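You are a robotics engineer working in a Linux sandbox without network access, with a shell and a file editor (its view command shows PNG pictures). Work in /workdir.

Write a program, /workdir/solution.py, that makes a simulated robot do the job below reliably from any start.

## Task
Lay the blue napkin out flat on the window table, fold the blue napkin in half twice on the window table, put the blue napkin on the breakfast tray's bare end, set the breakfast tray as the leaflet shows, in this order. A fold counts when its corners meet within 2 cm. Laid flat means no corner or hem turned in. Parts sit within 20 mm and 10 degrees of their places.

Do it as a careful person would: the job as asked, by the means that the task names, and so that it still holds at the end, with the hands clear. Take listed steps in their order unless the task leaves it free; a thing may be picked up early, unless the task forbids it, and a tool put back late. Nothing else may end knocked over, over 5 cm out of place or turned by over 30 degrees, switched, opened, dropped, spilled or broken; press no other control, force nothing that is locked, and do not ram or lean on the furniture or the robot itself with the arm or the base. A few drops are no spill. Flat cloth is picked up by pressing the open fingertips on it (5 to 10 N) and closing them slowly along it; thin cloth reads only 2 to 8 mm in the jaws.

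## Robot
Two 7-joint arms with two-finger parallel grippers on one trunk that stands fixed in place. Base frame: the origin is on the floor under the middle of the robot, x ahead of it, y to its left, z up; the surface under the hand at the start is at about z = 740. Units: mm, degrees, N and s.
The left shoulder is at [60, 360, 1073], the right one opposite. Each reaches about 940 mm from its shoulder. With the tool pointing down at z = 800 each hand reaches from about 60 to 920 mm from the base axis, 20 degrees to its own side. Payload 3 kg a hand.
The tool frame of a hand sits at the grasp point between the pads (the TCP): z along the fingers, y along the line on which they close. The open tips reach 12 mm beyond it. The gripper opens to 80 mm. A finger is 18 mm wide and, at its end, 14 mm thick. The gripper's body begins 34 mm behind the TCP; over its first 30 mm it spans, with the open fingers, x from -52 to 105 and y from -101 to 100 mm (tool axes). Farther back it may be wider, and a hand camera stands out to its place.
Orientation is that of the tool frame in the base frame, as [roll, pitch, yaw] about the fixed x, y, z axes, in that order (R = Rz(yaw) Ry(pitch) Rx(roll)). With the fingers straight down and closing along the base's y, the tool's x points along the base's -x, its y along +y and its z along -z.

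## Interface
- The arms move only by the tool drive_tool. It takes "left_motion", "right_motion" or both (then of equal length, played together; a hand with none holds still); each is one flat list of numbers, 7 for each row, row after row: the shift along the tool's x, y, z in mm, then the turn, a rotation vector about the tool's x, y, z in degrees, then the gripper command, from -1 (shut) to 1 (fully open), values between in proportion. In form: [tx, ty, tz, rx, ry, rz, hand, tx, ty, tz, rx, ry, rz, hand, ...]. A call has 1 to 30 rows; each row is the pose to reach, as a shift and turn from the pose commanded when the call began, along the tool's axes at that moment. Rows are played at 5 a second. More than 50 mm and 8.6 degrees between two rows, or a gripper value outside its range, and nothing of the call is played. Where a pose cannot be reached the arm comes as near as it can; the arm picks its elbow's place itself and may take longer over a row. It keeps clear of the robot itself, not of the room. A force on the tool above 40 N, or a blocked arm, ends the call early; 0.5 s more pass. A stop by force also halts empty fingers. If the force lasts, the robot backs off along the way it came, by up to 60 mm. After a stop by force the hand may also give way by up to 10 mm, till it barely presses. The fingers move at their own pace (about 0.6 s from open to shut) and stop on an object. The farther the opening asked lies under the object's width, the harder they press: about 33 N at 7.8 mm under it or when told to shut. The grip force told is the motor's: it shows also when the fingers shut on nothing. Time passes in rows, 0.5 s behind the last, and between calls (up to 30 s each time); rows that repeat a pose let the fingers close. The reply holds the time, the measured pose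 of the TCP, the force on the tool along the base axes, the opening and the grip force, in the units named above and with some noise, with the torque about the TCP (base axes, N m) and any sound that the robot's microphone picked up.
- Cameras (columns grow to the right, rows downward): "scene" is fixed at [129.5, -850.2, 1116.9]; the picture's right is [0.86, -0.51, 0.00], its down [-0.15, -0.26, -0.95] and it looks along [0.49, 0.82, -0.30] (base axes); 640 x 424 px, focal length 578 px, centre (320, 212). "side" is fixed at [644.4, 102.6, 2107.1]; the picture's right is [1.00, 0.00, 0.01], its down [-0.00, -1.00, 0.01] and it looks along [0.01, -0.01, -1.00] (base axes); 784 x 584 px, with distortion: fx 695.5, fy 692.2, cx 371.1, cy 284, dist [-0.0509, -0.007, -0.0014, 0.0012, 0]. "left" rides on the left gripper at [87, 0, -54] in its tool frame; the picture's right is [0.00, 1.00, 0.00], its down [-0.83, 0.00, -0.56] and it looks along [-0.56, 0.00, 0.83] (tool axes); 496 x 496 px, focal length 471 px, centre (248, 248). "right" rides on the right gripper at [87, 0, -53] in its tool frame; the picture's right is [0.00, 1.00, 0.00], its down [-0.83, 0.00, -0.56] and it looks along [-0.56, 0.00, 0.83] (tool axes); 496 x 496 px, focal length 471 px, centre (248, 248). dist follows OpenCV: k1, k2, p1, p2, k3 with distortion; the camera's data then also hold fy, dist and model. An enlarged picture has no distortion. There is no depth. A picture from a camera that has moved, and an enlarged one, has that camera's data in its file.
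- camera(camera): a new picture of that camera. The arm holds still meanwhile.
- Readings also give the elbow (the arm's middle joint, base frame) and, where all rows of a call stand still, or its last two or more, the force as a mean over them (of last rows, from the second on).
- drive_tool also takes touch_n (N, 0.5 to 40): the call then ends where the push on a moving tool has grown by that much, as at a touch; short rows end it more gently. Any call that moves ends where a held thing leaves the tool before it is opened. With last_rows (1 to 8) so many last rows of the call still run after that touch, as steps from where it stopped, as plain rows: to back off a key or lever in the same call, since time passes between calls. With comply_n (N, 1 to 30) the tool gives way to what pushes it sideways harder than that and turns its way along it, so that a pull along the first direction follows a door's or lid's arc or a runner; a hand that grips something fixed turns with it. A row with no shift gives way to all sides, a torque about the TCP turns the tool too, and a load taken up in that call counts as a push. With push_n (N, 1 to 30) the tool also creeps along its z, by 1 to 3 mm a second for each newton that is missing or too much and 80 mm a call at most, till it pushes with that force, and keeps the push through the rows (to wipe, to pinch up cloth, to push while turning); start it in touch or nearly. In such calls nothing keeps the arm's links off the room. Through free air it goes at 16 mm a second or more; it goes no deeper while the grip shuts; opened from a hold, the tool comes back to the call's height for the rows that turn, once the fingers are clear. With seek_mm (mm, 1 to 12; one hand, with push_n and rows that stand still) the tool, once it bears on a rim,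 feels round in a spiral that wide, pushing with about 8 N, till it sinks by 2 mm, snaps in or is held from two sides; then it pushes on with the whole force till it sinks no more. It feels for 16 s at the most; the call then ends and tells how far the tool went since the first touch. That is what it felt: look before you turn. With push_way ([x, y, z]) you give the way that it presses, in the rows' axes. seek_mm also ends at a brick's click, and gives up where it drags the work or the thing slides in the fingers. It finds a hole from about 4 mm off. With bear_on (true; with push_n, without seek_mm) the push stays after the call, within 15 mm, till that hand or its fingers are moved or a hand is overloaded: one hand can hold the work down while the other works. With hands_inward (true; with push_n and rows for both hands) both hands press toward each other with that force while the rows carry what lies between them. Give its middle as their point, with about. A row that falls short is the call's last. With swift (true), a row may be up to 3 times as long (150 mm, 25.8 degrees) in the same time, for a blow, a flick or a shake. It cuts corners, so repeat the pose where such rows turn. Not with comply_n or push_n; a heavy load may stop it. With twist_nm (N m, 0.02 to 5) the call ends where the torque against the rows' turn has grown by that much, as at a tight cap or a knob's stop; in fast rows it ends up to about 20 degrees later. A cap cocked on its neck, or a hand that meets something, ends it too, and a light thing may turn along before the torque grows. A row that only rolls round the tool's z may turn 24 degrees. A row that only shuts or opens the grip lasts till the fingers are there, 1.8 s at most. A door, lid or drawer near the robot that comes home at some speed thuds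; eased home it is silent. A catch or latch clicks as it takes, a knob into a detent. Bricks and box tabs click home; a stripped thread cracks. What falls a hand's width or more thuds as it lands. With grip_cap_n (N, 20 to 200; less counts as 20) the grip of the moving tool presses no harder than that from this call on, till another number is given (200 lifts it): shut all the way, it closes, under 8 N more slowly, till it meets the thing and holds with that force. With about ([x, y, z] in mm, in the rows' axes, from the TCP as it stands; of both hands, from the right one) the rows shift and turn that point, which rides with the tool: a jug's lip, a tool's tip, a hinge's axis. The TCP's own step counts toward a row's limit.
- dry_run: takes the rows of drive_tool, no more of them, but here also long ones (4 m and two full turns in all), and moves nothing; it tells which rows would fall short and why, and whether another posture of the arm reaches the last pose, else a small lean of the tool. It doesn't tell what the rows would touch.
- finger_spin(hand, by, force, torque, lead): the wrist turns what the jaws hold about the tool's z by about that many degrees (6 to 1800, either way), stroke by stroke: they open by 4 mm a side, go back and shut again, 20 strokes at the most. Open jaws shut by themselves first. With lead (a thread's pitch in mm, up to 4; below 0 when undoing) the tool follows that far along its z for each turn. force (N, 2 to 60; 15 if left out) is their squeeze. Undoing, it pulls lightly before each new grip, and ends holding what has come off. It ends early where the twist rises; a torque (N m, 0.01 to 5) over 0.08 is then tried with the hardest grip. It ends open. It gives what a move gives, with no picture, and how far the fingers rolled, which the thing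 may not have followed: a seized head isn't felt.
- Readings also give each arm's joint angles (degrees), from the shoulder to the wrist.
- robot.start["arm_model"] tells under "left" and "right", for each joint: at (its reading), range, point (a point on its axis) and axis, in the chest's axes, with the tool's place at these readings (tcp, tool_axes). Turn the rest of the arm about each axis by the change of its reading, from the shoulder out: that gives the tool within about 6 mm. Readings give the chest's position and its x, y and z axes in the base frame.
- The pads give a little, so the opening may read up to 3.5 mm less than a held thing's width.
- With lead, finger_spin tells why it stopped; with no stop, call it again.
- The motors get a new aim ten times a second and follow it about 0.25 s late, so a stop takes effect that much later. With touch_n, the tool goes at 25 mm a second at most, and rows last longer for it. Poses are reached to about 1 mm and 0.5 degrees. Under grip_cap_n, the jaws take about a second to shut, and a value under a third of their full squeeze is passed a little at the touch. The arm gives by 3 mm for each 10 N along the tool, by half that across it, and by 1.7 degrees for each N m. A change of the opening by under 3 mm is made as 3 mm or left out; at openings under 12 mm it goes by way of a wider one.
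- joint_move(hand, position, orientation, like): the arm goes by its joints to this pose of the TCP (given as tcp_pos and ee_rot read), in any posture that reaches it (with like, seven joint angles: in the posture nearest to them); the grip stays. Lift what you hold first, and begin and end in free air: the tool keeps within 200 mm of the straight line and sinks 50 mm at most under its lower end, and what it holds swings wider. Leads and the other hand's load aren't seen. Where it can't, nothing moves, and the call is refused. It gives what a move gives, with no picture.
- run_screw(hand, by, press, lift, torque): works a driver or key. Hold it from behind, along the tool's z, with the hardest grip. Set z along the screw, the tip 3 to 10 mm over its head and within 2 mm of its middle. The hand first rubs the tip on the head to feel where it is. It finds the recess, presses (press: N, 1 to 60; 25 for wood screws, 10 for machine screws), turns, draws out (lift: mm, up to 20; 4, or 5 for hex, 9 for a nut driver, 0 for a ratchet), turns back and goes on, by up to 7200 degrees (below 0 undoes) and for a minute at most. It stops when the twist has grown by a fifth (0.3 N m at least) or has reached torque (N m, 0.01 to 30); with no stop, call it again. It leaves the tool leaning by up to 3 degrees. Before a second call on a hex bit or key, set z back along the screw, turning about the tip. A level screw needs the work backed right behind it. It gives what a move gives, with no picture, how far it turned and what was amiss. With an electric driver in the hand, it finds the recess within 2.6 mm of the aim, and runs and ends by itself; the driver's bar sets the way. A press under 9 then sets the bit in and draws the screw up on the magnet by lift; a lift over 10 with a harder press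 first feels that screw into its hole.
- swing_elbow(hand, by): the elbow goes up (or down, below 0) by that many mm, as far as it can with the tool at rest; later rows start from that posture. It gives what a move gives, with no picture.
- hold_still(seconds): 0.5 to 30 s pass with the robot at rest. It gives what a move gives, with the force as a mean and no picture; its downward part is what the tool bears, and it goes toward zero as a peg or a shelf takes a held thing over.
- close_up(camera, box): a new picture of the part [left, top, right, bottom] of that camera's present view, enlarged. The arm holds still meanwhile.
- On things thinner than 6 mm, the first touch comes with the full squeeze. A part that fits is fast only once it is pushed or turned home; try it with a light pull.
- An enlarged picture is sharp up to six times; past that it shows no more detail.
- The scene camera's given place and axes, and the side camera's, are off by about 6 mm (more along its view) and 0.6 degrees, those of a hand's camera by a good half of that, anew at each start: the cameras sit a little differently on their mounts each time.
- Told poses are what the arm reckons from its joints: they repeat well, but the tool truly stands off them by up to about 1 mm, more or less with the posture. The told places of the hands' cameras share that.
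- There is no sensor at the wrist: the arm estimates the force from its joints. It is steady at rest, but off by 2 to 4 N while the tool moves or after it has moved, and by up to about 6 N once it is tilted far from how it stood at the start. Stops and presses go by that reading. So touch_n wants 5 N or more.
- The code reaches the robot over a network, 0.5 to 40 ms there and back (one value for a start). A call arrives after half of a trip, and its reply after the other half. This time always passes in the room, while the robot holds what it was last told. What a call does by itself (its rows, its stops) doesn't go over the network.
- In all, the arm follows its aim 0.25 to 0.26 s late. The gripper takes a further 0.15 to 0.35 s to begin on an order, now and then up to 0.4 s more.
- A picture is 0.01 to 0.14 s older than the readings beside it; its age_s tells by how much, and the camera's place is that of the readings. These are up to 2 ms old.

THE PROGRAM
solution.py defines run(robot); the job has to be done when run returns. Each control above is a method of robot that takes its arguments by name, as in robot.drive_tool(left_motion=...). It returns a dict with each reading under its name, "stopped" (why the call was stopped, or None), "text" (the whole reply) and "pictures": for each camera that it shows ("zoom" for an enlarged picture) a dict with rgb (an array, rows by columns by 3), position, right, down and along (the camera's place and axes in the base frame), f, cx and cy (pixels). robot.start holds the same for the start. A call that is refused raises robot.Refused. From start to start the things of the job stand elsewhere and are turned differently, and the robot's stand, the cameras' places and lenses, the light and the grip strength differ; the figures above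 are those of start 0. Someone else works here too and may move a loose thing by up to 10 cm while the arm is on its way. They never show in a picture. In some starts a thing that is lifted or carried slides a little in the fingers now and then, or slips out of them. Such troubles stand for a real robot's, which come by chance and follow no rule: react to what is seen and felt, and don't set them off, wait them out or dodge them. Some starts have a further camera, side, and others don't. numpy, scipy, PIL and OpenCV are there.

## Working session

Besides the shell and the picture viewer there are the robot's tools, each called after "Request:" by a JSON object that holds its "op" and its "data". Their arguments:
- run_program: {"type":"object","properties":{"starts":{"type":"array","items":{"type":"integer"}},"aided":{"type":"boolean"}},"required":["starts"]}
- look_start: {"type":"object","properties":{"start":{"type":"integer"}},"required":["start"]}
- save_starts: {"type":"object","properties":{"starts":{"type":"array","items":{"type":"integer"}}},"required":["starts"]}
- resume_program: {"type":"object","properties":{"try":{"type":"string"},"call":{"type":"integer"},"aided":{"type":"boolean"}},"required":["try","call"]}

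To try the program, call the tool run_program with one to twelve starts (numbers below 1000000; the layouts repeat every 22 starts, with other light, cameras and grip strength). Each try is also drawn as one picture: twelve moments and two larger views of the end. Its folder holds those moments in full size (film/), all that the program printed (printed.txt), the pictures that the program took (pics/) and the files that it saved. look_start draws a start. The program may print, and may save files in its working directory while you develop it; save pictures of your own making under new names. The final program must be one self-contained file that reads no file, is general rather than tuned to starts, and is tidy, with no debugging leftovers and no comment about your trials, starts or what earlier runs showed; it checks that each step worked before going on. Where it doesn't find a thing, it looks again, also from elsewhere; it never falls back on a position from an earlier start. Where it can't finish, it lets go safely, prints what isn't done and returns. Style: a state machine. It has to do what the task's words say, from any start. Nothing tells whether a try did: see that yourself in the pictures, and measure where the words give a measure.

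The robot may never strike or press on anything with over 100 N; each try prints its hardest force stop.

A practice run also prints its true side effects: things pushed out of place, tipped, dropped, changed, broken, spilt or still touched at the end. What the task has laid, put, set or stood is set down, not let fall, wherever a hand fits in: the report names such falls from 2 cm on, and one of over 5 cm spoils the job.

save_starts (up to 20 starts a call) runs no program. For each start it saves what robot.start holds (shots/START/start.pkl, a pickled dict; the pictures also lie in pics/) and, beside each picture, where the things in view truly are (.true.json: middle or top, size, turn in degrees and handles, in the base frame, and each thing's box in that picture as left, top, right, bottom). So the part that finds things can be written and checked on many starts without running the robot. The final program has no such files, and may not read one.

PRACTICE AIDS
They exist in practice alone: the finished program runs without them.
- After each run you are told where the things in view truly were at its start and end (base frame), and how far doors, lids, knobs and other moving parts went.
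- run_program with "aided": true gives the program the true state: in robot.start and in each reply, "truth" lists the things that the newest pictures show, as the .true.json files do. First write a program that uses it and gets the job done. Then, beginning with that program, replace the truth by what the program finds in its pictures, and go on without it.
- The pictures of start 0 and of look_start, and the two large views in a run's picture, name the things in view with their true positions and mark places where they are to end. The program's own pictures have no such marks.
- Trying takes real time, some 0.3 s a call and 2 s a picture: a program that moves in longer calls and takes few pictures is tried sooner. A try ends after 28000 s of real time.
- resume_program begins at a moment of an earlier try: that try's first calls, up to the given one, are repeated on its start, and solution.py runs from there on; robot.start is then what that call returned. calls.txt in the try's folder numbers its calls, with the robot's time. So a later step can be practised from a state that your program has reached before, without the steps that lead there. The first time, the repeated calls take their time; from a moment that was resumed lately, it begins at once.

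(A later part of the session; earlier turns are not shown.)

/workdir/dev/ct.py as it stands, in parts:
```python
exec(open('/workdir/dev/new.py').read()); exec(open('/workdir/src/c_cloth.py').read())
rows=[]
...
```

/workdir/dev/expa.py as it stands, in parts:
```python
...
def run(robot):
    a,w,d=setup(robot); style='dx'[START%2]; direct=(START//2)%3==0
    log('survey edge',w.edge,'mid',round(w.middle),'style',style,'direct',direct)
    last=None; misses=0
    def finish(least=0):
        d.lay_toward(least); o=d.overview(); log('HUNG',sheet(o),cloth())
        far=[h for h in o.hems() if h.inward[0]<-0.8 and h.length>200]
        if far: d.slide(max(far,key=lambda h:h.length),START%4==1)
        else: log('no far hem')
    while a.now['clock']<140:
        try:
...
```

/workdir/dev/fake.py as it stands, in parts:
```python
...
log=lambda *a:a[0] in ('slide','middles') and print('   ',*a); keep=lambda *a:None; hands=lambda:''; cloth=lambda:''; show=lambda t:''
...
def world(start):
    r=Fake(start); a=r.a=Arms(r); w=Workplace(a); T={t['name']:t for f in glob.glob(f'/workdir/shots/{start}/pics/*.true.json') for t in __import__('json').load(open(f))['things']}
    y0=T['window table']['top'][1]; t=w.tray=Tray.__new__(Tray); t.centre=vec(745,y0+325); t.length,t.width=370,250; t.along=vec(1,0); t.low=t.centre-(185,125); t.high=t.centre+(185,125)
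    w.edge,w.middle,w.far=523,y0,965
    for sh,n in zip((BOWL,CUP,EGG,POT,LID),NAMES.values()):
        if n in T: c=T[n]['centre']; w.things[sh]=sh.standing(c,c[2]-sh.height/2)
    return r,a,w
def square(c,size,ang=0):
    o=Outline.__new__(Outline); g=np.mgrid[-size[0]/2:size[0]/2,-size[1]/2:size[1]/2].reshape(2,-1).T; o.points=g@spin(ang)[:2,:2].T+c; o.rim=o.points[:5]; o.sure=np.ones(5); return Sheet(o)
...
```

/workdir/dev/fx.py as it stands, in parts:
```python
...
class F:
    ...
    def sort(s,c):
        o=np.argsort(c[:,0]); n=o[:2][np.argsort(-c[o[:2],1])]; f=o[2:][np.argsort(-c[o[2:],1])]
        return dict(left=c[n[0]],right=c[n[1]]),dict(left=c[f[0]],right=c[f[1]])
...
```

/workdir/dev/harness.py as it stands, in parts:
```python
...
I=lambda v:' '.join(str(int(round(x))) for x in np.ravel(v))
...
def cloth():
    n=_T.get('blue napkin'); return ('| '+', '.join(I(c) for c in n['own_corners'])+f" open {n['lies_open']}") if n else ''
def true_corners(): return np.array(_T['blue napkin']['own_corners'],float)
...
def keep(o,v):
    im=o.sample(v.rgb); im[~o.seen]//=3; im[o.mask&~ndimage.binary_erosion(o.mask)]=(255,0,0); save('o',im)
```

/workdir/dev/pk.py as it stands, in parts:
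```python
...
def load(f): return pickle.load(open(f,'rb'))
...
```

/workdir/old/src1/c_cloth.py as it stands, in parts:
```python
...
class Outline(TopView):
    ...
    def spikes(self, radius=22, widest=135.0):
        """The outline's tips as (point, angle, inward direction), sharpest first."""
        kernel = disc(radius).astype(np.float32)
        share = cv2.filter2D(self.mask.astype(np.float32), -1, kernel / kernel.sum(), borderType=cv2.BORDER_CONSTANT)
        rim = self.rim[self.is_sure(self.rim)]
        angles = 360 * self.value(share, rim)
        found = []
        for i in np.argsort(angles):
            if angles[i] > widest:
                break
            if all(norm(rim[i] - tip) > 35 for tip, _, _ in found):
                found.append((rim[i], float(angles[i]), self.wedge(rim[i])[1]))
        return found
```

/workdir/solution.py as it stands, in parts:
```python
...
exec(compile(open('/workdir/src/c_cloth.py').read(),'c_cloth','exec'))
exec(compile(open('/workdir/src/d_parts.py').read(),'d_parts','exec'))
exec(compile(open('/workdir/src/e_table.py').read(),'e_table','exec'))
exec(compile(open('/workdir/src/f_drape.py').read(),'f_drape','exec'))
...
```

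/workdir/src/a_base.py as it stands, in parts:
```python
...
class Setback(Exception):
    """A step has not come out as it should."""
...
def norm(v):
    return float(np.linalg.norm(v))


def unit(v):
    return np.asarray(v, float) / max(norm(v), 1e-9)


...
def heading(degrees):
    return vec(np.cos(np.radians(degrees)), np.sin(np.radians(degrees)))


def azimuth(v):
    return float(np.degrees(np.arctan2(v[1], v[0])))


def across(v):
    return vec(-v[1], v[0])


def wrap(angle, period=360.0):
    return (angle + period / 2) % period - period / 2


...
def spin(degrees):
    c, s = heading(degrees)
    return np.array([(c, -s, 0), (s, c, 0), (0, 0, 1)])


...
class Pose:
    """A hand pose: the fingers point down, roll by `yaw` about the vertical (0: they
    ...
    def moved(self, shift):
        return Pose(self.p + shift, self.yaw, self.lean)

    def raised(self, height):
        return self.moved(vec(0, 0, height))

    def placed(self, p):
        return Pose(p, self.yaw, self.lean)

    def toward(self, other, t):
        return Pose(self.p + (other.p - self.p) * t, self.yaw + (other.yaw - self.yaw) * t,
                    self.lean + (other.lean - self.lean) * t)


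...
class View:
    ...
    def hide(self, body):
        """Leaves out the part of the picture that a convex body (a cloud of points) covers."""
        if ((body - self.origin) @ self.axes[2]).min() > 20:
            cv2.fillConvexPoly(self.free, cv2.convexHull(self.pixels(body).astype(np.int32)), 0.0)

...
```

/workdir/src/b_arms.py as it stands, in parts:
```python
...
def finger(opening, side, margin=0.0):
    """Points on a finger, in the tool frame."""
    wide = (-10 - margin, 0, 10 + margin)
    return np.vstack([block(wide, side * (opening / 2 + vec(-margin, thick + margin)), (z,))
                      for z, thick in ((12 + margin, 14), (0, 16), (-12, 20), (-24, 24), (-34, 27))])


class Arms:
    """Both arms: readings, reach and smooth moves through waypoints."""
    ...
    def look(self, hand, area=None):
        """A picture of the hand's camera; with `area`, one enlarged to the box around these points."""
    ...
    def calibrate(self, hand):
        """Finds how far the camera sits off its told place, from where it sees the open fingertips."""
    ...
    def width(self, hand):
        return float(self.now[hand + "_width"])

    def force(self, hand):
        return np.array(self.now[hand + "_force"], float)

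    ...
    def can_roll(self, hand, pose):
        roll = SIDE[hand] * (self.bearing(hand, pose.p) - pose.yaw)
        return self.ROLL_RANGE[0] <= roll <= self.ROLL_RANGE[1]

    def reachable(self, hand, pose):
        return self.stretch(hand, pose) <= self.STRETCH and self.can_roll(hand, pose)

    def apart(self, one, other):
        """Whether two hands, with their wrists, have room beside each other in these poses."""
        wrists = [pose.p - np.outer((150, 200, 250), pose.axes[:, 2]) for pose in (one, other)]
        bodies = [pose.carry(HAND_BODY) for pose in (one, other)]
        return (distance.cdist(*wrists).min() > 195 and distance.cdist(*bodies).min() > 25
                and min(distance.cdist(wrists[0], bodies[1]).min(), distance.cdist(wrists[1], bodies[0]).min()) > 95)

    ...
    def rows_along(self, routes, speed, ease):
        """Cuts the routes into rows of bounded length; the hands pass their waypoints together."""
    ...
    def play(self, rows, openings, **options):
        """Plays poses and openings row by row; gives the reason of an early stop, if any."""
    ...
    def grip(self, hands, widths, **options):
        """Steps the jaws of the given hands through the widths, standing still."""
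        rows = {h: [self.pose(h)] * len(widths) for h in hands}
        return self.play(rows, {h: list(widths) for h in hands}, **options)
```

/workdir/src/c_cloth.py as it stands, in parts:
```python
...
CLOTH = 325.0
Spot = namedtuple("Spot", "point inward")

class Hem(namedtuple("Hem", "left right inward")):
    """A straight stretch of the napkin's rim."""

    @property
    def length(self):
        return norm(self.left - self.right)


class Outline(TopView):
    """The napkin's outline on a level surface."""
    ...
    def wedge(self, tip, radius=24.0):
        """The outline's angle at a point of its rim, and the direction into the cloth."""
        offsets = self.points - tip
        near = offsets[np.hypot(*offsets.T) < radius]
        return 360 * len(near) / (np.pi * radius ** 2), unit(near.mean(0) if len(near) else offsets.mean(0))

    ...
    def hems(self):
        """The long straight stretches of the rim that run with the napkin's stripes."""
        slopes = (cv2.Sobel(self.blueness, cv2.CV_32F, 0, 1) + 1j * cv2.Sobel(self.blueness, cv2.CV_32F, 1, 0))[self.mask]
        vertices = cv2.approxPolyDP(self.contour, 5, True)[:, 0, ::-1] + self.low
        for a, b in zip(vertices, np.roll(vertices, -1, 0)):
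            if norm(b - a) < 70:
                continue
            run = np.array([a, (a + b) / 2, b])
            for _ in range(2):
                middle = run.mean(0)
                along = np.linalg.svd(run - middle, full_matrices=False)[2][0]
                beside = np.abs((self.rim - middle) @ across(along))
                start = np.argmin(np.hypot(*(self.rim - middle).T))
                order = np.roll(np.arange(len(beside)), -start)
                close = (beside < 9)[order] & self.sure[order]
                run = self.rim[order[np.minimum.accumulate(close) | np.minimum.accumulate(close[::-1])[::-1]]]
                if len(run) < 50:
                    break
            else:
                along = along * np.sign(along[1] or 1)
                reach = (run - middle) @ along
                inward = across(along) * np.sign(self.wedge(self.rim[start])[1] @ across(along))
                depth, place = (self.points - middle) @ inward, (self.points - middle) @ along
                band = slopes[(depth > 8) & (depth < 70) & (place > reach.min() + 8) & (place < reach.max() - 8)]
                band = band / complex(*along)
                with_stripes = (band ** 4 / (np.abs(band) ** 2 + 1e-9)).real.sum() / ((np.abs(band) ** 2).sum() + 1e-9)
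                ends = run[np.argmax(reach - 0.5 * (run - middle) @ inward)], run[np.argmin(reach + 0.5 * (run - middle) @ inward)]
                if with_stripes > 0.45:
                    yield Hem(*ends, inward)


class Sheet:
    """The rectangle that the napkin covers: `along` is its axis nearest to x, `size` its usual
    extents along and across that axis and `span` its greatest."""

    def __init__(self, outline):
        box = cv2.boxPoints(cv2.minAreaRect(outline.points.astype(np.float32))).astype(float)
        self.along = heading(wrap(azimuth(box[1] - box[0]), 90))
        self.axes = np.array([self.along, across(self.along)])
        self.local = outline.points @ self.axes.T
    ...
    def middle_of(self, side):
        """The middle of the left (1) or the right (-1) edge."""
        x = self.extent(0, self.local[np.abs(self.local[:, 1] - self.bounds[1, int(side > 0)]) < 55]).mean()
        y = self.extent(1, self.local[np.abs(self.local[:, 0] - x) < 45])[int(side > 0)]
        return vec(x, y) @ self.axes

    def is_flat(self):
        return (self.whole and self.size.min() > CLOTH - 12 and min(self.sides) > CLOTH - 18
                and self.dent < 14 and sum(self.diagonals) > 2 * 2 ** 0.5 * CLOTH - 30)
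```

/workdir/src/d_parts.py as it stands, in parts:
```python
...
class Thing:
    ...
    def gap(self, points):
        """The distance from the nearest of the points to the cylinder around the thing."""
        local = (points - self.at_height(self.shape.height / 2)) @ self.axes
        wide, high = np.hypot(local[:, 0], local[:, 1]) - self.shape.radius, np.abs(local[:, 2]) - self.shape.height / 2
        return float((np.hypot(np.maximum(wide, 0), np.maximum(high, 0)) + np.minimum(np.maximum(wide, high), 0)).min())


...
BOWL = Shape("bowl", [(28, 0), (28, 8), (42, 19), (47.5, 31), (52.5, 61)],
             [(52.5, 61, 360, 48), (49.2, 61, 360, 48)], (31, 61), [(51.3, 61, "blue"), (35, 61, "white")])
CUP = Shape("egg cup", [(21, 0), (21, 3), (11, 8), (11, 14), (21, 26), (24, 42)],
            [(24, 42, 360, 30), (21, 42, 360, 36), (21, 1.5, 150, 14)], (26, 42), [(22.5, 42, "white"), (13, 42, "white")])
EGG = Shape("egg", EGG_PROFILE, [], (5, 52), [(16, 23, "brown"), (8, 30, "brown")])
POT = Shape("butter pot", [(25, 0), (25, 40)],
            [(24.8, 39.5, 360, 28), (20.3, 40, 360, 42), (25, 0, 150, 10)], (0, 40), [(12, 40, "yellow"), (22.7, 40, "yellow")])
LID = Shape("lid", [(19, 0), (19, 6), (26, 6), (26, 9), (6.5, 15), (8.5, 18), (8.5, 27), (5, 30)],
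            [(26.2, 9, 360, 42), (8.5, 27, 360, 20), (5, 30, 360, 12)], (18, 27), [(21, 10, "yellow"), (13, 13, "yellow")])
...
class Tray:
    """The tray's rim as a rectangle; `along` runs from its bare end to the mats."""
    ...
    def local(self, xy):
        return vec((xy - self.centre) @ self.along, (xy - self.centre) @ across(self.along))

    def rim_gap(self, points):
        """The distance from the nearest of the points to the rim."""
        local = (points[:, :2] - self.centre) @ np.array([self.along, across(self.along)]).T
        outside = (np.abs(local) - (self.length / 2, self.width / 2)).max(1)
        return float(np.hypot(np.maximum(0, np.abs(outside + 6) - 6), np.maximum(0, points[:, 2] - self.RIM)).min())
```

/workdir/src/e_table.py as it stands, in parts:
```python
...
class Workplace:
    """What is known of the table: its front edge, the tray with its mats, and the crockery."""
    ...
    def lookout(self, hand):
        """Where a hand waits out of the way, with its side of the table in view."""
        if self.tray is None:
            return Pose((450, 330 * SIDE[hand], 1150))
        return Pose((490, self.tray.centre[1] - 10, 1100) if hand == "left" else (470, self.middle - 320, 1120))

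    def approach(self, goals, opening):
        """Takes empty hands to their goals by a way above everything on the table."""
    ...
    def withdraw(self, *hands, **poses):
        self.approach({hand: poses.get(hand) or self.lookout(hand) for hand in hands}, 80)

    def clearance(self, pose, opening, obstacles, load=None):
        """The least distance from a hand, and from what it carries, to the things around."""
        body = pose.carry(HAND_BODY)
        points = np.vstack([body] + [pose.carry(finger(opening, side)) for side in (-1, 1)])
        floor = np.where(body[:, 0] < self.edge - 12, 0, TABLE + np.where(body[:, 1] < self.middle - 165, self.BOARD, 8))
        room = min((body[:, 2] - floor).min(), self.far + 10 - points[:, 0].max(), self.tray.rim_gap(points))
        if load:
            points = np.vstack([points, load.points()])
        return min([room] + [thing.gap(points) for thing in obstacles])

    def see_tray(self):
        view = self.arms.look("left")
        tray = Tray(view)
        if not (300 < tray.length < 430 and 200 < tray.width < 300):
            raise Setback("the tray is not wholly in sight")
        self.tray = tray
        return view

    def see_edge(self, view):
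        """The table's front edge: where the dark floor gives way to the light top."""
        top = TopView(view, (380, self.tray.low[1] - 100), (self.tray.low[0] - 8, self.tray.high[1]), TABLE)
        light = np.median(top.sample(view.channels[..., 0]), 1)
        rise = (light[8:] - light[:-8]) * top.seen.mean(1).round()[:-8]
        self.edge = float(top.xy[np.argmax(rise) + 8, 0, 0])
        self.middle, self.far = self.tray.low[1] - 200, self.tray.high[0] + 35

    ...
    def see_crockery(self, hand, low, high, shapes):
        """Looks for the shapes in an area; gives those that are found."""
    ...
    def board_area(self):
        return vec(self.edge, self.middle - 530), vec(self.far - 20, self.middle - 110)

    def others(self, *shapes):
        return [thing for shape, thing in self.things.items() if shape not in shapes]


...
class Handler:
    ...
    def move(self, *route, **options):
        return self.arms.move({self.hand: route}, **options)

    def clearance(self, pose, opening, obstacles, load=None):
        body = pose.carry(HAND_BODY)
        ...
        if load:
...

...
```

```bash
cd /workdir; cp -r src old/src018
python - <<'E'
import re
p='src/e_table.py'; s=open(p).read()
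old=s[s.index("    def clearance(self, pose, opening, obstacles, load=None):\n        \"\"\"The least"):s.index("    def see_tray(self):")]
new='''    def clearance(self, pose, openings, obstacles, load=None):
        """The least distance from a hand at any of the openings, and from what it carries, to the things around."""
        body = pose.carry(HAND_BODY)
        points = np.vstack([body] + [pose.carry(finger(opening, side)) for opening in openings for side in (-1, 1)])
        floor = np.where(body[:, 0] < self.edge - 12, 0, TABLE + np.where(body[:, 1] < self.middle - 165, self.BOARD, 8))
        room = min((body[:, 2] - floor).min(), self.far + 10 - points[:, 0].max(), self.tray.rim_gap(points))
        if load:
            points = np.vstack([points, load.points()])
        return min([room] + [thing.gap(points) for thing in obstacles])

    def floor(self, xy):
        return Tray.FLOOR if self.tray.covers(xy) else TABLE

    @property
    def lane(self):
        """The middle of the free part of the table between the crockery and the tray."""
        crockery = max([self.middle - 185] + [thing.place[1] + thing.shape.radius for thing in self.others()])
        return min((crockery + self.tray.low[1]) / 2, self.middle + 25)

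'''
s=s.replace(old,new); open(p,'w').write(s)
p='src/d_parts.py'; s=open(p).read()
s=s.replace('''    def rim_gap(self, points):''','''    def covers(self, xy):
        return bool((np.abs(self.local(xy[:2])) < (self.length / 2, self.width / 2)).all())

    def rim_gap(self, points):''')
open(p,'w').write(s)
p='src/c_cloth.py'; s=open(p).read()
s=s.replace('''class Hem(namedtuple("Hem", "left right inward")):
    """A straight stretch of the napkin's rim."""
''','''class Hem(namedtuple("Hem", "left right inward")):
    """A straight stretch of the napkin's rim; its ends are named as seen from the robot."""
''')
old=s[s.index("                along = along * np.sign(along[1] or 1)"):s.index("class Sheet:")]
new='''                inward = across(along) * np.sign(self.wedge(self.rim[start])[1] @ across(along))
                along = across(inward) * (1 if inward[0] > -0.55 else -1)
                reach, inset = (run - middle) @ along, (run - middle) @ inward
                depth, place = (self.points - middle) @ inward, (self.points - middle) @ along
                band = slopes[(depth > 8) & (depth < 70) & (place > reach.min() + 8) & (place < reach.max() - 8)]
                band = band / complex(*along)
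                with_stripes = (band ** 4 / (np.abs(band) ** 2 + 1e-9)).real.sum() / ((np.abs(band) ** 2).sum() + 1e-9)
                if with_stripes > 0.45:
                    found.append(Hem(run[np.argmax(reach - 0.5 * inset)], run[np.argmin(reach + 0.5 * inset)], inward))
        found.sort(key=lambda hem: -hem.length)
        return [hem for i, hem in enumerate(found) if all(hem.inward @ other.inward < 0.95 for other in found[:i])]


'''
s=s.replace(old,new)
s=s.replace('''        """The long straight stretches of the rim that run with the napkin's stripes."""
''','''        """The straight stretches of the rim that run with the napkin's stripes, the longest first."""
''').replace('''        for a, b in zip(vertices, np.roll(vertices, -1, 0)):
            if norm(b - a) < 70:''','''        found = []
        for a, b in zip(vertices, np.roll(vertices, -1, 0)):
            if norm(b - a) < 70:''')
s+='''
    def is_strip(self):
        return self.whole and CLOTH - 20 < self.size[0] and (self.span < (CLOTH + 22, CLOTH / 2 + 18)).all() and self.size[1] > CLOTH / 2 - 12

    def is_square(self):
        return self.whole and self.size.min() > CLOTH / 2 - 14 and self.span.max() < CLOTH / 2 + 24
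'''
open(p,'w').write(s)
E
cat > src/f_drape.py <<'E'


# ---------------------------------------------------------------- handling the napkin

class Pair:
    """Both hands as they hold the napkin, to be moved as one."""

    def __init__(self, arms, slack):
        self.poses = {hand: arms.pose(hand) for hand in HANDS}
        left, right = (self.poses[hand].p for hand in HANDS)
        self.middle, self.span = (left + right) / 2, norm(left - right) - slack
        self.angle = 90 + wrap(azimuth(left - right) - 90)

    def station(self, middle, angle=90.0, lean=0.0):
        """Their poses about a new middle, with the line between them turned to `angle`."""
        spread = heading(angle) * max(0.0, 215 - self.span) / 6
        return {hand: Pose(middle + at(heading(angle) * SIDE[hand] * self.span / 2, 0), pose.yaw + angle - self.angle,
                           vec(lean, 0) - SIDE[hand] * spread) for hand, pose in self.poses.items()}

    def swing(self, height, middle, angle=90.0, lean=0.0):
        """The stations that rise to `height` over the table and then lead to that middle and angle."""
        start = at(self.middle, TABLE + height)
        return [self.station(start + (middle - start) * t, self.angle + (angle - self.angle) * t, lean * t)
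                for t in np.linspace(0, 1, 7)]


class Draper:
    """Pinches, lays out, folds and carries the napkin."""

    PRESS = 8.0
    JAWS, INSET = 48.0, 11.0

    def __init__(self, workplace):
        self.place, self.arms = workplace, workplace.arms

    def point(self, x, y, z):
        """A point given from the table's front edge, the middle of its free part and its top."""
        return vec(self.place.edge + x, self.place.lane + y, TABLE + z)

    def outline(self, hand, z=TABLE + 1):
        place, view = self.place, self.arms.look(hand)
        if BOWL in place.things:
            bowl = place.things[BOWL]
            view.hide(bowl.place + 1.25 * (bowl.points() - bowl.place))
        outline = Outline(view, (place.edge - 12, place.middle - 270), (place.far + 30, place.tray.high[1] + 20), z)
        keep(outline, view) #D
        return outline

    def overview(self):
        """The napkin's outline, seen from over the free part of the table or else from over the tray."""
        self.place.withdraw(*HANDS, left=Pose(self.point(15, 10, 380)))
        try:
            outline = self.outline("left")
            if not self.place.tray.covers(outline.points.mean(0)):
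                return outline
        except Setback:
            pass
        return self.tray_view()

    def tray_view(self):
        self.place.withdraw(*HANDS)
        return self.outline("left", Tray.FLOOR + 3)

    def watch(self):
        """The right hand's view of what trails from the left hand."""
        self.place.withdraw("right", right=Pose(self.point(15, -30, 360)))
        return self.outline("right")

    def stances(self, hand, point, closing, opening, turn=0.0):
        """The poses, best first and with their costs, in which level fingertips close along `closing`
        at the point, and from which the hand can still turn by `turn` degrees."""
        arms, place, found = self.arms, self.place, []
        bearing = arms.bearing(hand, point)
        for yaw, slant in itertools.product(azimuth(closing) + np.arange(-450, 451, 180), np.arange(-40, 41, 4)):
            pose = Pose(at(point, place.floor(point) + 15), yaw, heading(yaw) * slant)
            if arms.reachable(hand, pose) and all(arms.can_roll(hand, Pose(pose.p, yaw + turn + play)) for play in (-15, 15)):
                room = place.clearance(pose, np.linspace(0, opening, 3), place.others())
                if room > 4:
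                    roll = abs(yaw + turn / 2 - bearing + 45 * SIDE[hand])
                    found.append((max(0, 14 - room) ** 2 / 14 + 0.005 * slant ** 2 + 0.01 * roll, pose))
        return sorted(found, key=lambda choice: choice[0])

    def stance_pair(self, points, closings, opening, turn=0.0):
        """Such poses for both hands that keep clear of each other, or None."""
        choices = [self.stances(hand, points[hand], closings[hand], opening, turn) for hand in HANDS]
        for (_, left), (_, right) in sorted(itertools.product(*choices), key=lambda pair: pair[0][0] + pair[1][0]):
            if self.arms.apart(left, right):
                return {"left": left, "right": right}
        return None

    def touch_down(self, poses, opening, force):
        arms = self.arms
        self.place.approach({hand: pose.raised(50) for hand, pose in poses.items()}, opening)
        arms.move({hand: [pose] for hand, pose in poses.items()}, speed=150)
        if any(norm(arms.pose(hand).p - pose.p) > 9 for hand, pose in poses.items()):
            raise Setback("a hand has not come down on the napkin")
        for rows in (4, 3):
            arms.grip(list(poses), [opening] * rows, push_n=force)
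            if min(arms.force(hand)[2] for hand in poses) > force - 2:
                break

    def pinch(self, poses, opening, toward=None, force=PRESS):
        """Presses the open fingertips on the cloth and shuts them; with `toward`, the finger on that
        side stays where it is. Tells whether all the hands hold cloth."""
        arms = self.arms
        self.touch_down(poses, opening, force)
        widths = np.linspace(opening, 0, 5)[1:]
        shifts = {hand: at(toward[hand], 0) if toward else np.zeros(3) for hand in poses}
        rows = {hand: [arms.pose(hand).moved(shifts[hand] * (opening - width) / 2) for width in widths] for hand in poses}
        arms.play(rows, {hand: list(widths) for hand in poses}, push_n=force)
        arms.move({hand: [arms.pose(hand).raised(25)] for hand in poses}, speed=120, ease=0)
        log('pinched', opening, hands(), cloth()) #D
        return self.holds(*poses)

    def holds(self, *hands):
        return all(self.arms.opening[hand] == 0 and self.arms.width(hand) > 0.6 for hand in hands)

    def carry(self, stations, speed=200.0, ease=1, dwell=0):
        """Takes the napkin through the stations, each a pose for every hand that holds it."""
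        arms, hands = self.arms, list(stations[0])
        rows = arms.rows_along({hand: [station[hand] for station in stations] for hand in hands}, speed, ease)
        rows = {hand: poses + poses[-1:] * dwell for hand, poses in rows.items()}
        for _ in range(3):
            stop = arms.play(rows, {hand: [0] * len(rows[hand]) for hand in hands})
            if not self.holds(*hands):
                raise Setback("the napkin has slipped out")
            if not stop:
                return
            reached = np.argmin([norm(pose.p - arms.pose(hands[0]).p) for pose in rows[hands[0]]])
            rows = {hand: poses[reached:] for hand, poses in rows.items()}
        raise Setback(f"the napkin has not come along: {stop}")

    def let_go(self, *hands, opening=40):
        self.arms.grip(hands, [opening / 2, opening])
        self.arms.move({hand: [self.arms.pose(hand).raised(60)] for hand in hands})

    def put_down(self):
        """Lays down whatever the hands still hold, on the free part of the table."""
        arms, holder = self.arms, next((hand for hand in HANDS if self.holds(hand)), None)
        if holder is None:
            return
        here = arms.pose(holder)
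        if here.p[2] < TABLE + 60 and here.p[0] > self.place.edge + 20:
            self.let_go(*HANDS)
            return
        arms.grip([OTHER[holder]], [40])
        self.place.withdraw(OTHER[holder])
        route = [Pose(self.point(310, 50 * SIDE[holder], 45), -30 * SIDE[holder])]
        if here.p[0] < self.place.edge + 200:
            route = [here.placed(at(here.p, TABLE + 420)), Pose(self.point(40, 0, 400), route[0].yaw)] + route
        arms.move({holder: route})
        self.let_go(holder)

    def pinch_point(self, spot):
        return spot.point + spot.inward * (self.INSET + self.JAWS / 2)

    def pinch_rim(self, hand, spots, turn=0.0):
        """Pinches the rim at the first of the spots that the hand can get at; gives that spot,
        or None after a miss."""
        other = self.arms.pose(OTHER[hand])
        for spot in spots:
            for _, pose in self.stances(hand, self.pinch_point(spot), spot.inward, self.JAWS, turn):
                if self.arms.apart(pose, other):
                    return spot if self.pinch({hand: pose}, self.JAWS, {hand: spot.inward}) else None
        raise Setback("no place on the napkin's rim can be pinched")

    def draw_out(self, twist):
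        """Hangs the napkin from the left hand and draws it over the table's edge, so that a corner trails."""
        here = self.arms.pose("left")
        route = [here.raised(100), Pose(self.point(95, 0, 470), (here.yaw + twist - 90) / 2, (15, -10)),
                 Pose(self.point(-75, -20, 455), twist - 90), Pose(self.point(-75, -20, 290), twist - 90),
                 Pose(self.point(135, 0, 270), twist - 70), Pose(self.point(330, 215, 135), -40, (10, -25))]
        self.carry([{"left": pose} for pose in route[:2]], ease=2)
        self.carry([{"left": pose} for pose in route[2:]])

    def trailing_tip(self, outline):
        """The point of the outline farthest from the left hand, and its distance."""
        held = self.arms.pose("left").p
        offsets = outline.points - held[:2]
        tip = outline.points[np.argmax(np.hypot(*offsets.T) * (offsets @ vec(0.6, 0.8) < 0))]
        return tip, norm(at(tip, TABLE) - held)

    def side_spots(self, outline, tip):
        """Spots on the hems that run from the trailing corner, those farthest up first."""
        held = self.arms.pose("left").p[:2]
        right_side, choices = -across(unit(held - tip)), []
        for hem in outline.hems():
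            start, end = sorted((hem.left, hem.right), key=lambda point: norm(point - tip))
            along = unit(end - start)
            if norm(start - tip) < 35:
                choices += [(reach + 40 * (along @ right_side > 0), Spot(start + along * reach + hem.inward * 10, -along))
                            for reach in np.arange(hem.length - 5, 85, -30)]
        rim = outline.rim[outline.sure]
        for point in rim[np.abs(np.hypot(*(rim - tip).T) - 75) < 0.7]:
            aside, inward = (point - tip) @ right_side, outline.spot(point, 18).inward
            back = across(inward) * np.sign(across(inward) @ (tip - point))
            choices.append((abs(aside) + 15 * (aside > 0), Spot(point + inward * 11 - back * 33, back)))
        return [spot for _, spot in sorted(choices, key=lambda choice: -choice[0]) if spot.point[0] > self.place.edge + 20]

    def open_up(self):
        """Lays the napkin with both hands and lets go with the right, so that a neighbour of the
        corner in the left hand trails."""
        arms, pair = self.arms, Pair(self.arms, slack=8)
        self.carry(pair.swing(130, self.point(60, 0, 310)), ease=2, dwell=1)
        end = pair.station(self.point(300, 0, 110), lean=15)
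        self.carry([pair.station(self.point(x, 0, z)) for x, z in ((-45, 300), (-45, 190), (110, 160))] + [end], 180)
        log('opened', hands(), cloth()) #D
        arms.move({"right": [end["right"].moved(vec(0, 15, -45))]})
        arms.grip(["right"], [40])
        left = Pose(end["left"].p + vec(5, 20, 0), end["left"].yaw, (10, -28))
        arms.move({"right": [arms.pose("right").raised(70)], "left": [left]})

    def neighbour_spots(self, outline):
        """The tips that may be corners next to the one in the left hand, the likeliest first."""
        held = self.arms.pose("left").p
        tips = [(abs(norm(at(tip.point, TABLE) - held) - 285), tip) for tip in outline.tips()
                if tip.point[0] < held[0] - 110 and outline.wedge(tip.point)[0] < 130]
        log('neighbours', [(I(t.point), round(norm(at(t.point, TABLE) - held))) for _, t in tips]) #D
        return [tip for miss, tip in sorted(tips, key=lambda choice: choice[0]) if miss < 60]

    def take_hem(self, outline, hem):
        """Pinches both ends of a hem; tells whether the hands can get at them."""
        along = unit(hem.left - hem.right)
        for share in (1.0, 0.0):
            spots = {}
            for hand, end in zip(HANDS, (hem.left, hem.right)):
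                slant = share * np.clip((180 - outline.wedge(end)[0]) / 90, 0, 1)
                spots[hand] = Spot(end - along * SIDE[hand] * 13 * (1 - slant), unit(hem.inward - along * SIDE[hand] * slant))
            inward = {hand: spot.inward for hand, spot in spots.items()}
            poses = self.stance_pair({hand: self.pinch_point(spot) for hand, spot in spots.items()}, inward,
                                     self.JAWS, wrap(90 - azimuth(along)))
            if poses:
                if not self.pinch(poses, self.JAWS, inward):
                    raise Setback("the pinch has missed the napkin")
                return True
        return False

    def hang(self, middle, lean):
        """Lifts the napkin with both hands and draws them apart till the hem between them is all but taut."""
        arms, pair, pulls = self.arms, Pair(self.arms, slack=22), []
        self.carry(pair.swing(130, middle, lean=lean), ease=2)
        while pair.span < CLOTH - 30 and not (len(pulls) > 1 and pulls[-1] - min(pulls) > 2.5):
            pair.span += 10
            self.carry([pair.station(middle, lean=lean)], ease=0, dwell=2)
            pulls.append((arms.force("right")[1] - arms.force("left")[1]) / 2)
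        pair.span -= 8
        log('taut', round(pair.span), np.round(pulls, 1), hands(), cloth()) #D
        return pair

    def lay_away(self):
        """Draws the napkin by its far hem over the table's edge and lays it down."""
        pair = self.hang(self.point(110, 0, 345), 0)
        self.carry([pair.station(self.point(x, 0, z)) for x, z in ((-55, 335), (-55, 170), (125, 100), (305, 28))], speed=170)
        log('laid away', hands(), cloth()) #D
        self.let_go(*HANDS)

    def lay_toward(self):
        """Lays the napkin from the far side, and leaves the held hem hanging over the table's edge."""
        pair = self.hang(self.point(200, 0, 345), 15)
        self.carry([pair.station(self.point(x, 0, z), lean=lean) for x, z, lean in
                    ((350, 330, 38), (345, 295, 38), (95, 55, 10), (-15, 28, 0))], speed=150)
        log('laid toward', hands(), cloth()) #D
        self.let_go(*HANDS)

    def slide(self, hem):
        """Presses on the napkin near its far hem and draws it from the table's edge to the middle."""
        arms, place = self.arms, self.place
        along, middle = unit(hem.left - hem.right), (hem.left + hem.right) / 2 + hem.inward * 50
        for half, angle in itertools.product((112, 98), (0, 20, -20, 45, -45)):
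            goals = {hand: self.point(CLOTH - 26, SIDE[hand] * half, 0) for hand in HANDS}
            ways = {hand: at(goals[hand][:2] - middle - along * SIDE[hand] * half, 0) for hand in HANDS}
            ends = self.stance_pair(goals, dict.fromkeys(HANDS, heading(angle)), 0)
            if ends and all(place.clearance(ends[hand].moved(-ways[hand] * t), [0], place.others()) > 5
                            for hand in HANDS for t in (0.25, 0.5, 0.75, 1)):
                break
        else:
            raise Setback("the hands cannot get at the napkin's far hem")
        log('slide', [I([*(ends[h].p - ways[h]), ends[h].yaw, *ends[h].lean]) for h in HANDS]) #D
        self.touch_down({hand: ends[hand].moved(-ways[hand]) for hand in HANDS}, 0, 10)
        count = int(max(map(norm, ways.values())) / 14) + 1
        rows = {hand: [arms.pose(hand).moved(ways[hand] * (i + 1) / count) for i in range(count)] for hand in HANDS}
        arms.play(rows, dict.fromkeys(HANDS, [0] * count), push_n=10)
        log('slid', hands(), cloth()) #D
        arms.move({hand: [arms.pose(hand).raised(50)] for hand in HANDS})

    def take_middle(self, sheet, opening, insets, turn, bias=0.0, force=PRESS):
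        """Pinches the middles of the sheet's left and right edges."""
        points = {hand: sheet.middle_of(SIDE[hand]) - across(sheet.along) * SIDE[hand] * insets[hand] + sheet.along * bias
                  for hand in HANDS}
        poses = self.stance_pair(points, dict.fromkeys(HANDS, sheet.along), opening, turn - azimuth(sheet.along))
        if poses is None:
            raise Setback("the hands cannot get at the napkin's middle")
        log('middles', I(list(points.values())), [I([p.yaw, *p.lean]) for p in poses.values()], cloth()) #D
        if not self.pinch(poses, opening, force=force):
            raise Setback("the pinch has missed the napkin")

    def fold_once(self, sheet):
        """Lifts the napkin by its middle line, so that the halves hang together, and lays them down crosswise."""
        side = 1 if self.place.middle > 0 else -1
        self.take_middle(sheet, 56, dict(left=11, right=11), -90 * side)
        pair, angle = Pair(self.arms, slack=4), 90 - 90 * side
        self.carry(pair.swing(190, self.point(182, -90 * side, 190), angle, 10))
        self.carry([pair.station(self.point(182, y * side, z), angle, 10) for y, z in ((-75, 155), (55, 35), (100, 20))], 150)
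        log('fold1 laid', hands(), cloth()) #D
        self.let_go(*HANDS, opening=30)

    def fold_again(self, sheet):
        """Lifts the strip by its middle line and lays it down away from the robot."""
        self.take_middle(sheet, 79, dict(left=13, right=15), 0, bias=-4, force=9)
        pair = Pair(self.arms, slack=2)
        self.carry([pair.station(at(pair.middle, TABLE + 185), pair.angle)], 120)
        self.carry([pair.station(self.point(x, 20, z)) for x, z in ((35, 195), (50, 155), (170, 43), (240, 27))], 120)
        log('fold2 laid', hands(), cloth()) #D
        self.let_go(*HANDS)

    def shift(self, sheet, goal):
        """Carries the folded napkin by its far edge and lays it on the tray with its middle at `goal`."""
        along = self.place.tray.along
        stances = self.stances("left", sheet.centre + sheet.along * (sheet.size[0] / 2 - 24), sheet.along, 64)
        if not stances or not self.pinch({"left": stances[0][1]}, 64, force=9):
            raise Setback("the pinch has missed the napkin")
        here = self.arms.pose("left")
        yaw = here.yaw + azimuth(along) - azimuth(sheet.along)
        self.carry([{"left": here.raised(150)}], 120)
        self.carry([{"left": Pose(at(goal + along * x, Tray.FLOOR + z), yaw)}
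                    for x, z in ((-105, 193), (-95, 153), (8, 48), (40, 25))], 130)
        log('shift laid', hands(), cloth()) #D
        self.let_go("left", opening=50)
E
cat > src/h_job.py <<'E'


# ---------------------------------------------------------------- the job

class Job:
    """A state machine: each state is a method that acts, checks the result and gives the next state.
    After a setback it goes on with `self.recovery`."""

    MOST_VISITS = 60

    def __init__(self, robot):
        self.arms = Arms(robot)
        self.place = Workplace(self.arms)
        self.draper = Draper(self.place)
        self.refusal = robot.Refused
        self.visits = Counter()
        self.recovery = self.survey
        self.outline = self.tip = None
        self.folds = self.stalls = self.slides = self.tries = self.best_area = 0

    def run(self, state):
        while state:
            name = state.__name__
            self.visits[name] += 1
            if self.visits[name] > self.MOST_VISITS:
                return self.give_up()
            if dev_stop(self, name): return #D
            try:
                state = state()
            except (Setback, self.refusal) as trouble:
                log('SETBACK', trouble, hands()) #D
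                print(f"{name}: {trouble}")
                state = self.recovery

    def survey(self):
        arms, place = self.arms, self.place
        arms.move({hand: [place.lookout(hand)] for hand in HANDS})
        for hand in HANDS:
            arms.calibrate(hand)
        place.see_edge(place.see_tray())
        place.withdraw(*HANDS)
        for hand in HANDS:
            arms.calibrate(hand)
        place.see_edge(place.see_tray())
        place.see_crockery("right", *place.board_area(), [BOWL, CUP, EGG, POT, LID])
        log('survey edge', place.edge, 'mid', round(place.middle), 'lane', round(place.lane)) #D
        self.recovery = self.release_napkin
        return self.inspect_napkin

    # ------------------------------------------------------------ napkin

    def inspect_napkin(self):
        self.outline = self.draper.overview()
        sheet = Sheet(self.outline)
        log('LOOK', self.folds, sheet_text(sheet), cloth()) #D
        if self.folds == 2 and sheet.is_square():
            return self.move_napkin
        if self.folds == 1 and sheet.is_strip():
            return self.fold_again
        self.folds = 0
        overhangs = self.outline.points[:, 0].min() < self.place.edge + 3
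        if sheet.is_flat() and not overhangs:
            return self.fold_once
        if overhangs and self.slides < 2:
            return self.slide_napkin
        return self.take_hem

    def slide_napkin(self):
        self.slides += 1
        far = [hem for hem in self.outline.hems() if hem.inward[0] < -0.8 and hem.length > 225]
        if not far:
            return self.take_hem
        self.draper.slide(far[0])
        return self.inspect_napkin

    def take_hem(self):
        """Lifting the napkin by its longest hem frees what is turned in on the opposite side."""
        area, self.slides = len(self.outline.points), 0
        self.stalls = 0 if area > 1.02 * self.best_area else self.stalls + 1
        self.best_area = max(area, self.best_area)
        hems = [hem for hem in self.outline.hems() if hem.length > 200 and min(hem.left[0], hem.right[0]) > self.place.edge]
        hems.sort(key=lambda hem: -hem.length - 8 * hem.inward[0])
        log('hems', [(round(h.length), round(azimuth(h.inward))) for h in hems], 'stalls', self.stalls) #D
        if self.stalls == 2:
            hems = hems[1:] + hems[:1]
        if self.stalls < 4 and area > 0.55 * CLOTH ** 2:
            for hem in hems:
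                if self.draper.take_hem(self.outline, hem):
                    return self.lay_toward if across(hem.inward) @ (hem.left - hem.right) > 0 else self.lay_away
        self.stalls = self.best_area = 0
        return self.take_corner

    def take_corner(self):
        """Takes the corner that has last trailed, or else the likeliest tips in turn."""
        spots = self.outline.tips() + [Spot(self.outline.points.mean(0) + vec(0, 30), vec(0, -1))]
        if self.tip is None:
            first = (self.visits["take_corner"] - 1) % min(3, len(spots))
            spots = spots[first:] + spots[:first]
        else:
            spots.sort(key=lambda spot: norm(spot.point - self.tip) > 45)
        self.tries = 0
        if not self.draper.pinch_rim("left", spots):
            raise Setback("the pinch has missed the napkin")
        return self.draw_out

    def draw_out(self):
        """A napkin that hangs from a corner is long, and the opposite corner trails unfolded."""
        least = 385 if self.tip is None else 350
        self.draper.draw_out((0, 50, -50)[self.tries])
        self.outline = self.draper.watch()
        self.tip, length = self.draper.trailing_tip(self.outline)
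        log('drawn span', round(length), 'wedge', round(self.outline.wedge(self.tip, 45)[0]), 'tip', I(self.tip), hands(), cloth()) #D
        if length < least:
            return self.release_napkin
        if self.outline.wedge(self.tip, 45)[0] < 58 and self.tries < 2:
            self.tries += 1
            return self.draw_out
        self.tries = 0
        return self.take_side

    def take_side(self):
        spot = self.draper.pinch_rim("right", self.draper.side_spots(self.outline, self.tip), turn=45)
        if spot is None:
            self.outline = self.draper.watch()
            return self.again(self.take_side)
        log('side', round(norm(spot.point - self.tip)), I(spot.point)) #D
        self.tries = 0
        self.draper.open_up()
        return self.take_neighbour

    def take_neighbour(self):
        self.tip = None
        if self.draper.pinch_rim("right", self.draper.neighbour_spots(self.draper.watch()), turn=50):
            return self.lay_toward
        return self.again(self.take_neighbour)

    def again(self, state):
        self.tries += 1
        return state if self.tries < 3 else self.release_napkin

    def lay_toward(self):
        self.draper.lay_toward()
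        return self.inspect_napkin

    def lay_away(self):
        self.draper.lay_away()
        return self.inspect_napkin

    def release_napkin(self):
        self.draper.put_down()
        return self.inspect_napkin

    def fold_once(self):
        self.draper.fold_once(Sheet(self.outline))
        self.folds = 1
        return self.inspect_napkin

    def fold_again(self):
        self.draper.fold_again(Sheet(self.outline))
        self.folds = 2
        return self.inspect_napkin

    def move_napkin(self):
        goal = self.place.tray.point((-72, 0))
        self.draper.shift(Sheet(self.outline), goal)
        self.outline = self.draper.tray_view()
        log('TRAY', I(goal), sheet_text(Sheet(self.outline)), cloth()) #D
        return None


def run(robot):
    job = Job(robot)
    job.run(job.survey)
E
cat >> dev/harness.py <<'E'
def gaps():
    if 'blue napkin' not in _T: return ''
    c=true_corners(); return I(sorted(norm(c[i]-c[j]) for i in range(4) for j in range(i)))
def sheet_text(s): return f"size {I(s.size)} span {I(s.span)} sides {I(s.sides)} diag {I(s.diagonals)} dent {s.dent:.0f} c {I(s.centre)} a{azimuth(s.along):.0f} flat {s.is_flat()} gaps {gaps()}"
LIMIT=230
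def dev_stop(job,name):
    return name in('take_hem','take_corner') and job.arms.now['clock']>LIMIT
E
cat > dev/fk.py <<'E'
src=open('/workdir/dev/fake.py').read().split("if __name__")[0]; exec(src)
def rect(c,size,ang=0):
    o=Outline.__new__(Outline); g=np.mgrid[-size[0]/2:size[0]/2,-size[1]/2:size[1]/2].reshape(2,-1).T; o.points=g@spin(ang)[:2,:2].T+c; return o
import sys
for st in [int(x) for x in sys.argv[1:]]:
    r,a,w=world(st); d=Draper(w); y=w.lane; print('start',st,w.middle,y)
    def step(name,f):
        t=r.t; c=time.time()
        try: x=f()
        except Setback as e: x=e
        print(' ',name,x,f'{r.t-t:.0f}s cpu {time.time()-c:.1f}'); w.withdraw(*HANDS,left=Pose(d.point(15,10,380)))
    o=rect(vec(708,y),(325,325)); NL,NR,FL,FR=vec(546,y+162),vec(546,y-162),vec(870,y+162),vec(870,y-162)
    step('init',lambda:0)
    step('near',lambda:d.take_hem(o,Hem(NL,NR,vec(1,0))) and (d.lay_toward() or 1))
    step('right',lambda:d.take_hem(o,Hem(NR,FR,vec(0,1))) and (d.lay_toward() or 1))
    step('left',lambda:d.take_hem(o,Hem(FL,NL,vec(0,-1))) and (d.lay_toward() or 1))
    step('far',lambda:d.take_hem(o,Hem(FL,FR,vec(-1,0))) and (d.lay_away() or 1))
    step('slide',lambda:d.slide(Hem(vec(775,y+162),vec(775,y-162),vec(-1,0))))
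    step('slide-20',lambda:d.slide(Hem(vec(740,y+132),vec(760,y-182),vec(-1,0))))
    step('fold1',lambda:d.fold_once(square(vec(708,y),(325,325),3)))
    step('fold2',lambda:d.fold_again(square(vec(708,y+25),(325,165),-3)))
    step('shift',lambda:d.shift(square(vec(695,y+25),(170,165),-3),w.tray.point((-72,0))))
    for tw in (0,50,-50): step(f'draw{tw}',lambda:d.pinch_rim('left',[Spot(vec(600,y),heading(30))]) and d.draw_out(tw))
E
python dev/fk.py 2 8 0 16 19 2>&1 | cut -c1-200
```

```text
start 2 -50.0 -42.5
  init 0 0s cpu 0.0
  near 1 28s cpu 0.1
   near! ['548 -99 992 0 0 0', '657 -273 992 87 8 0']
  right 1 24s cpu 0.1
   near! ['742 42 951 -115 15 0', '527 -80 951 0 0 0']
   reach! left ('857 60 755', -180, 710)
  left 1 24s cpu 0.1
  far False 0s cpu 0.0
    slide ['725 70 755 -45 8 -8', '725 -154 755 135 6 -6']
  slide None 10s cpu 0.1
    slide ['693 44 755 -45 8 -8', '707 -179 755 135 6 -6']
  slide-20 None 11s cpu 0.1
    middles 700 108 715 -194 ['-87 0 0', '-87 0 0'] 
  fold1 None 17s cpu 0.2
   near! ['549 -100 957 0 6 0', '706 -230 957 0 8 0']
    middles 707 51 700 -85 ['-93 0 -8', '87 1 16'] 
  fold2 None 17s cpu 0.1
  shift None 18s cpu 0.1
  draw0 None 16s cpu 0.0
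  draw50 None 16s cpu 0.1
  draw-50 None 17s cpu 0.0
start 8 50.0 57.5
  init 0 0s cpu 0.0
  near 1 28s cpu 0.1
   near! ['547 7 1002 0 2 0', '642 -181 1002 80 12 0']
  right 1 24s cpu 0.1
  left 1 28s cpu 0.1
  far False 0s cpu 0.0
  slide the hands cannot get at the napkin's far hem 0s cpu 0.2
  slide-20 the hands cannot get at the napkin's far hem 0s cpu 0.2
    middles 700 208 715 -94 ['-87 0 0', '93 1 -20'] 
  fold1 None 17s cpu 0.2
    middles 707 151 700 15 ['-93 0 -8', '87 1 16'] 
  fold2 None 17s cpu 0.1
  shift None 18s cpu 0.1
  draw0 None 16s cpu 0.0
  draw50 None 16s cpu 0.1
  draw-50 None 17s cpu 0.1
start 0 100.0 117.5
  init 0 0s cpu 0.0
  near 1 28s cpu 0.1
  right False 0s cpu 0.0
  left 1 28s cpu 0.1
  far False 0s cpu 0.0
  slide the hands cannot get at the napkin's far hem 0s cpu 0.2
  slide-20 the hands cannot get at the napkin's far hem 0s cpu 0.2
    middles 700 268 715 -34 ['-87 0 0', '93 0 -8'] 
  fold1 None 17s cpu 0.1
    middles 707 211 700 75 ['-93 0 -8', '87 1 16'] 
  fold2 None 17s cpu 0.1
  shift None 18s cpu 0.1
  draw0 None 16s cpu 0.1
  draw50 None 16s cpu 0.1
  draw-50 None 17s cpu 0.1
start 16 150.0 172.5
  init 0 0s cpu 0.0
  near 1 28s cpu 0.1
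  right False 0s cpu 0.0
  left 1 25s cpu 0.1
  far False 0s cpu 0.0
  slide the hands cannot get at the napkin's far hem 0s cpu 0.2
  slide-20 the hands cannot get at the napkin's far hem 0s cpu 0.2
    middles 700 323 715 21 ['-87 0 0', '93 0 -8'] 
  fold1 None 17s cpu 0.1
    middles 707 266 700 130 ['-93 0 -8', '87 1 16'] 
  fold2 None 17s cpu 0.1
  shift None 17s cpu 0.1
  draw0 None 16s cpu 0.1
  draw50 None 16s cpu 0.1
  draw-50 None 17s cpu 0.1
start 19 50.0 73.5
  init 0 0s cpu 0.0
  near 1 28s cpu 0.1
   near! ['548 17 992 0 6 0', '657 -165 992 87 15 0']
   reach! right ('857 -30 755', 180, 709)
  right 1 24s cpu 0.1
   near! ['828 194 755 -45 8 -8', '587 193 755 44 -3 -3']
   near! ['828 194 768 -45 8 -8', '587 193 768 44 -3 -3']
  left 1 28s cpu 0.1
  far False 0s cpu 0.0
  slide the hands cannot get at the napkin's far hem 0s cpu 0.2
  slide-20 the hands cannot get at the napkin's far hem 0s cpu 0.2
    middles 700 224 715 -78 ['-87 0 0', '93 1 -12'] 
  fold1 None 17s cpu 0.2
    middles 707 167 700 31 ['-93 0 -8', '87 1 16'] 
  fold2 None 17s cpu 0.1
  shift None 18s cpu 0.1
  draw0 None 16s cpu 0.0
  draw50 None 16s cpu 0.1
  draw-50 None 17s cpu 0.1
```

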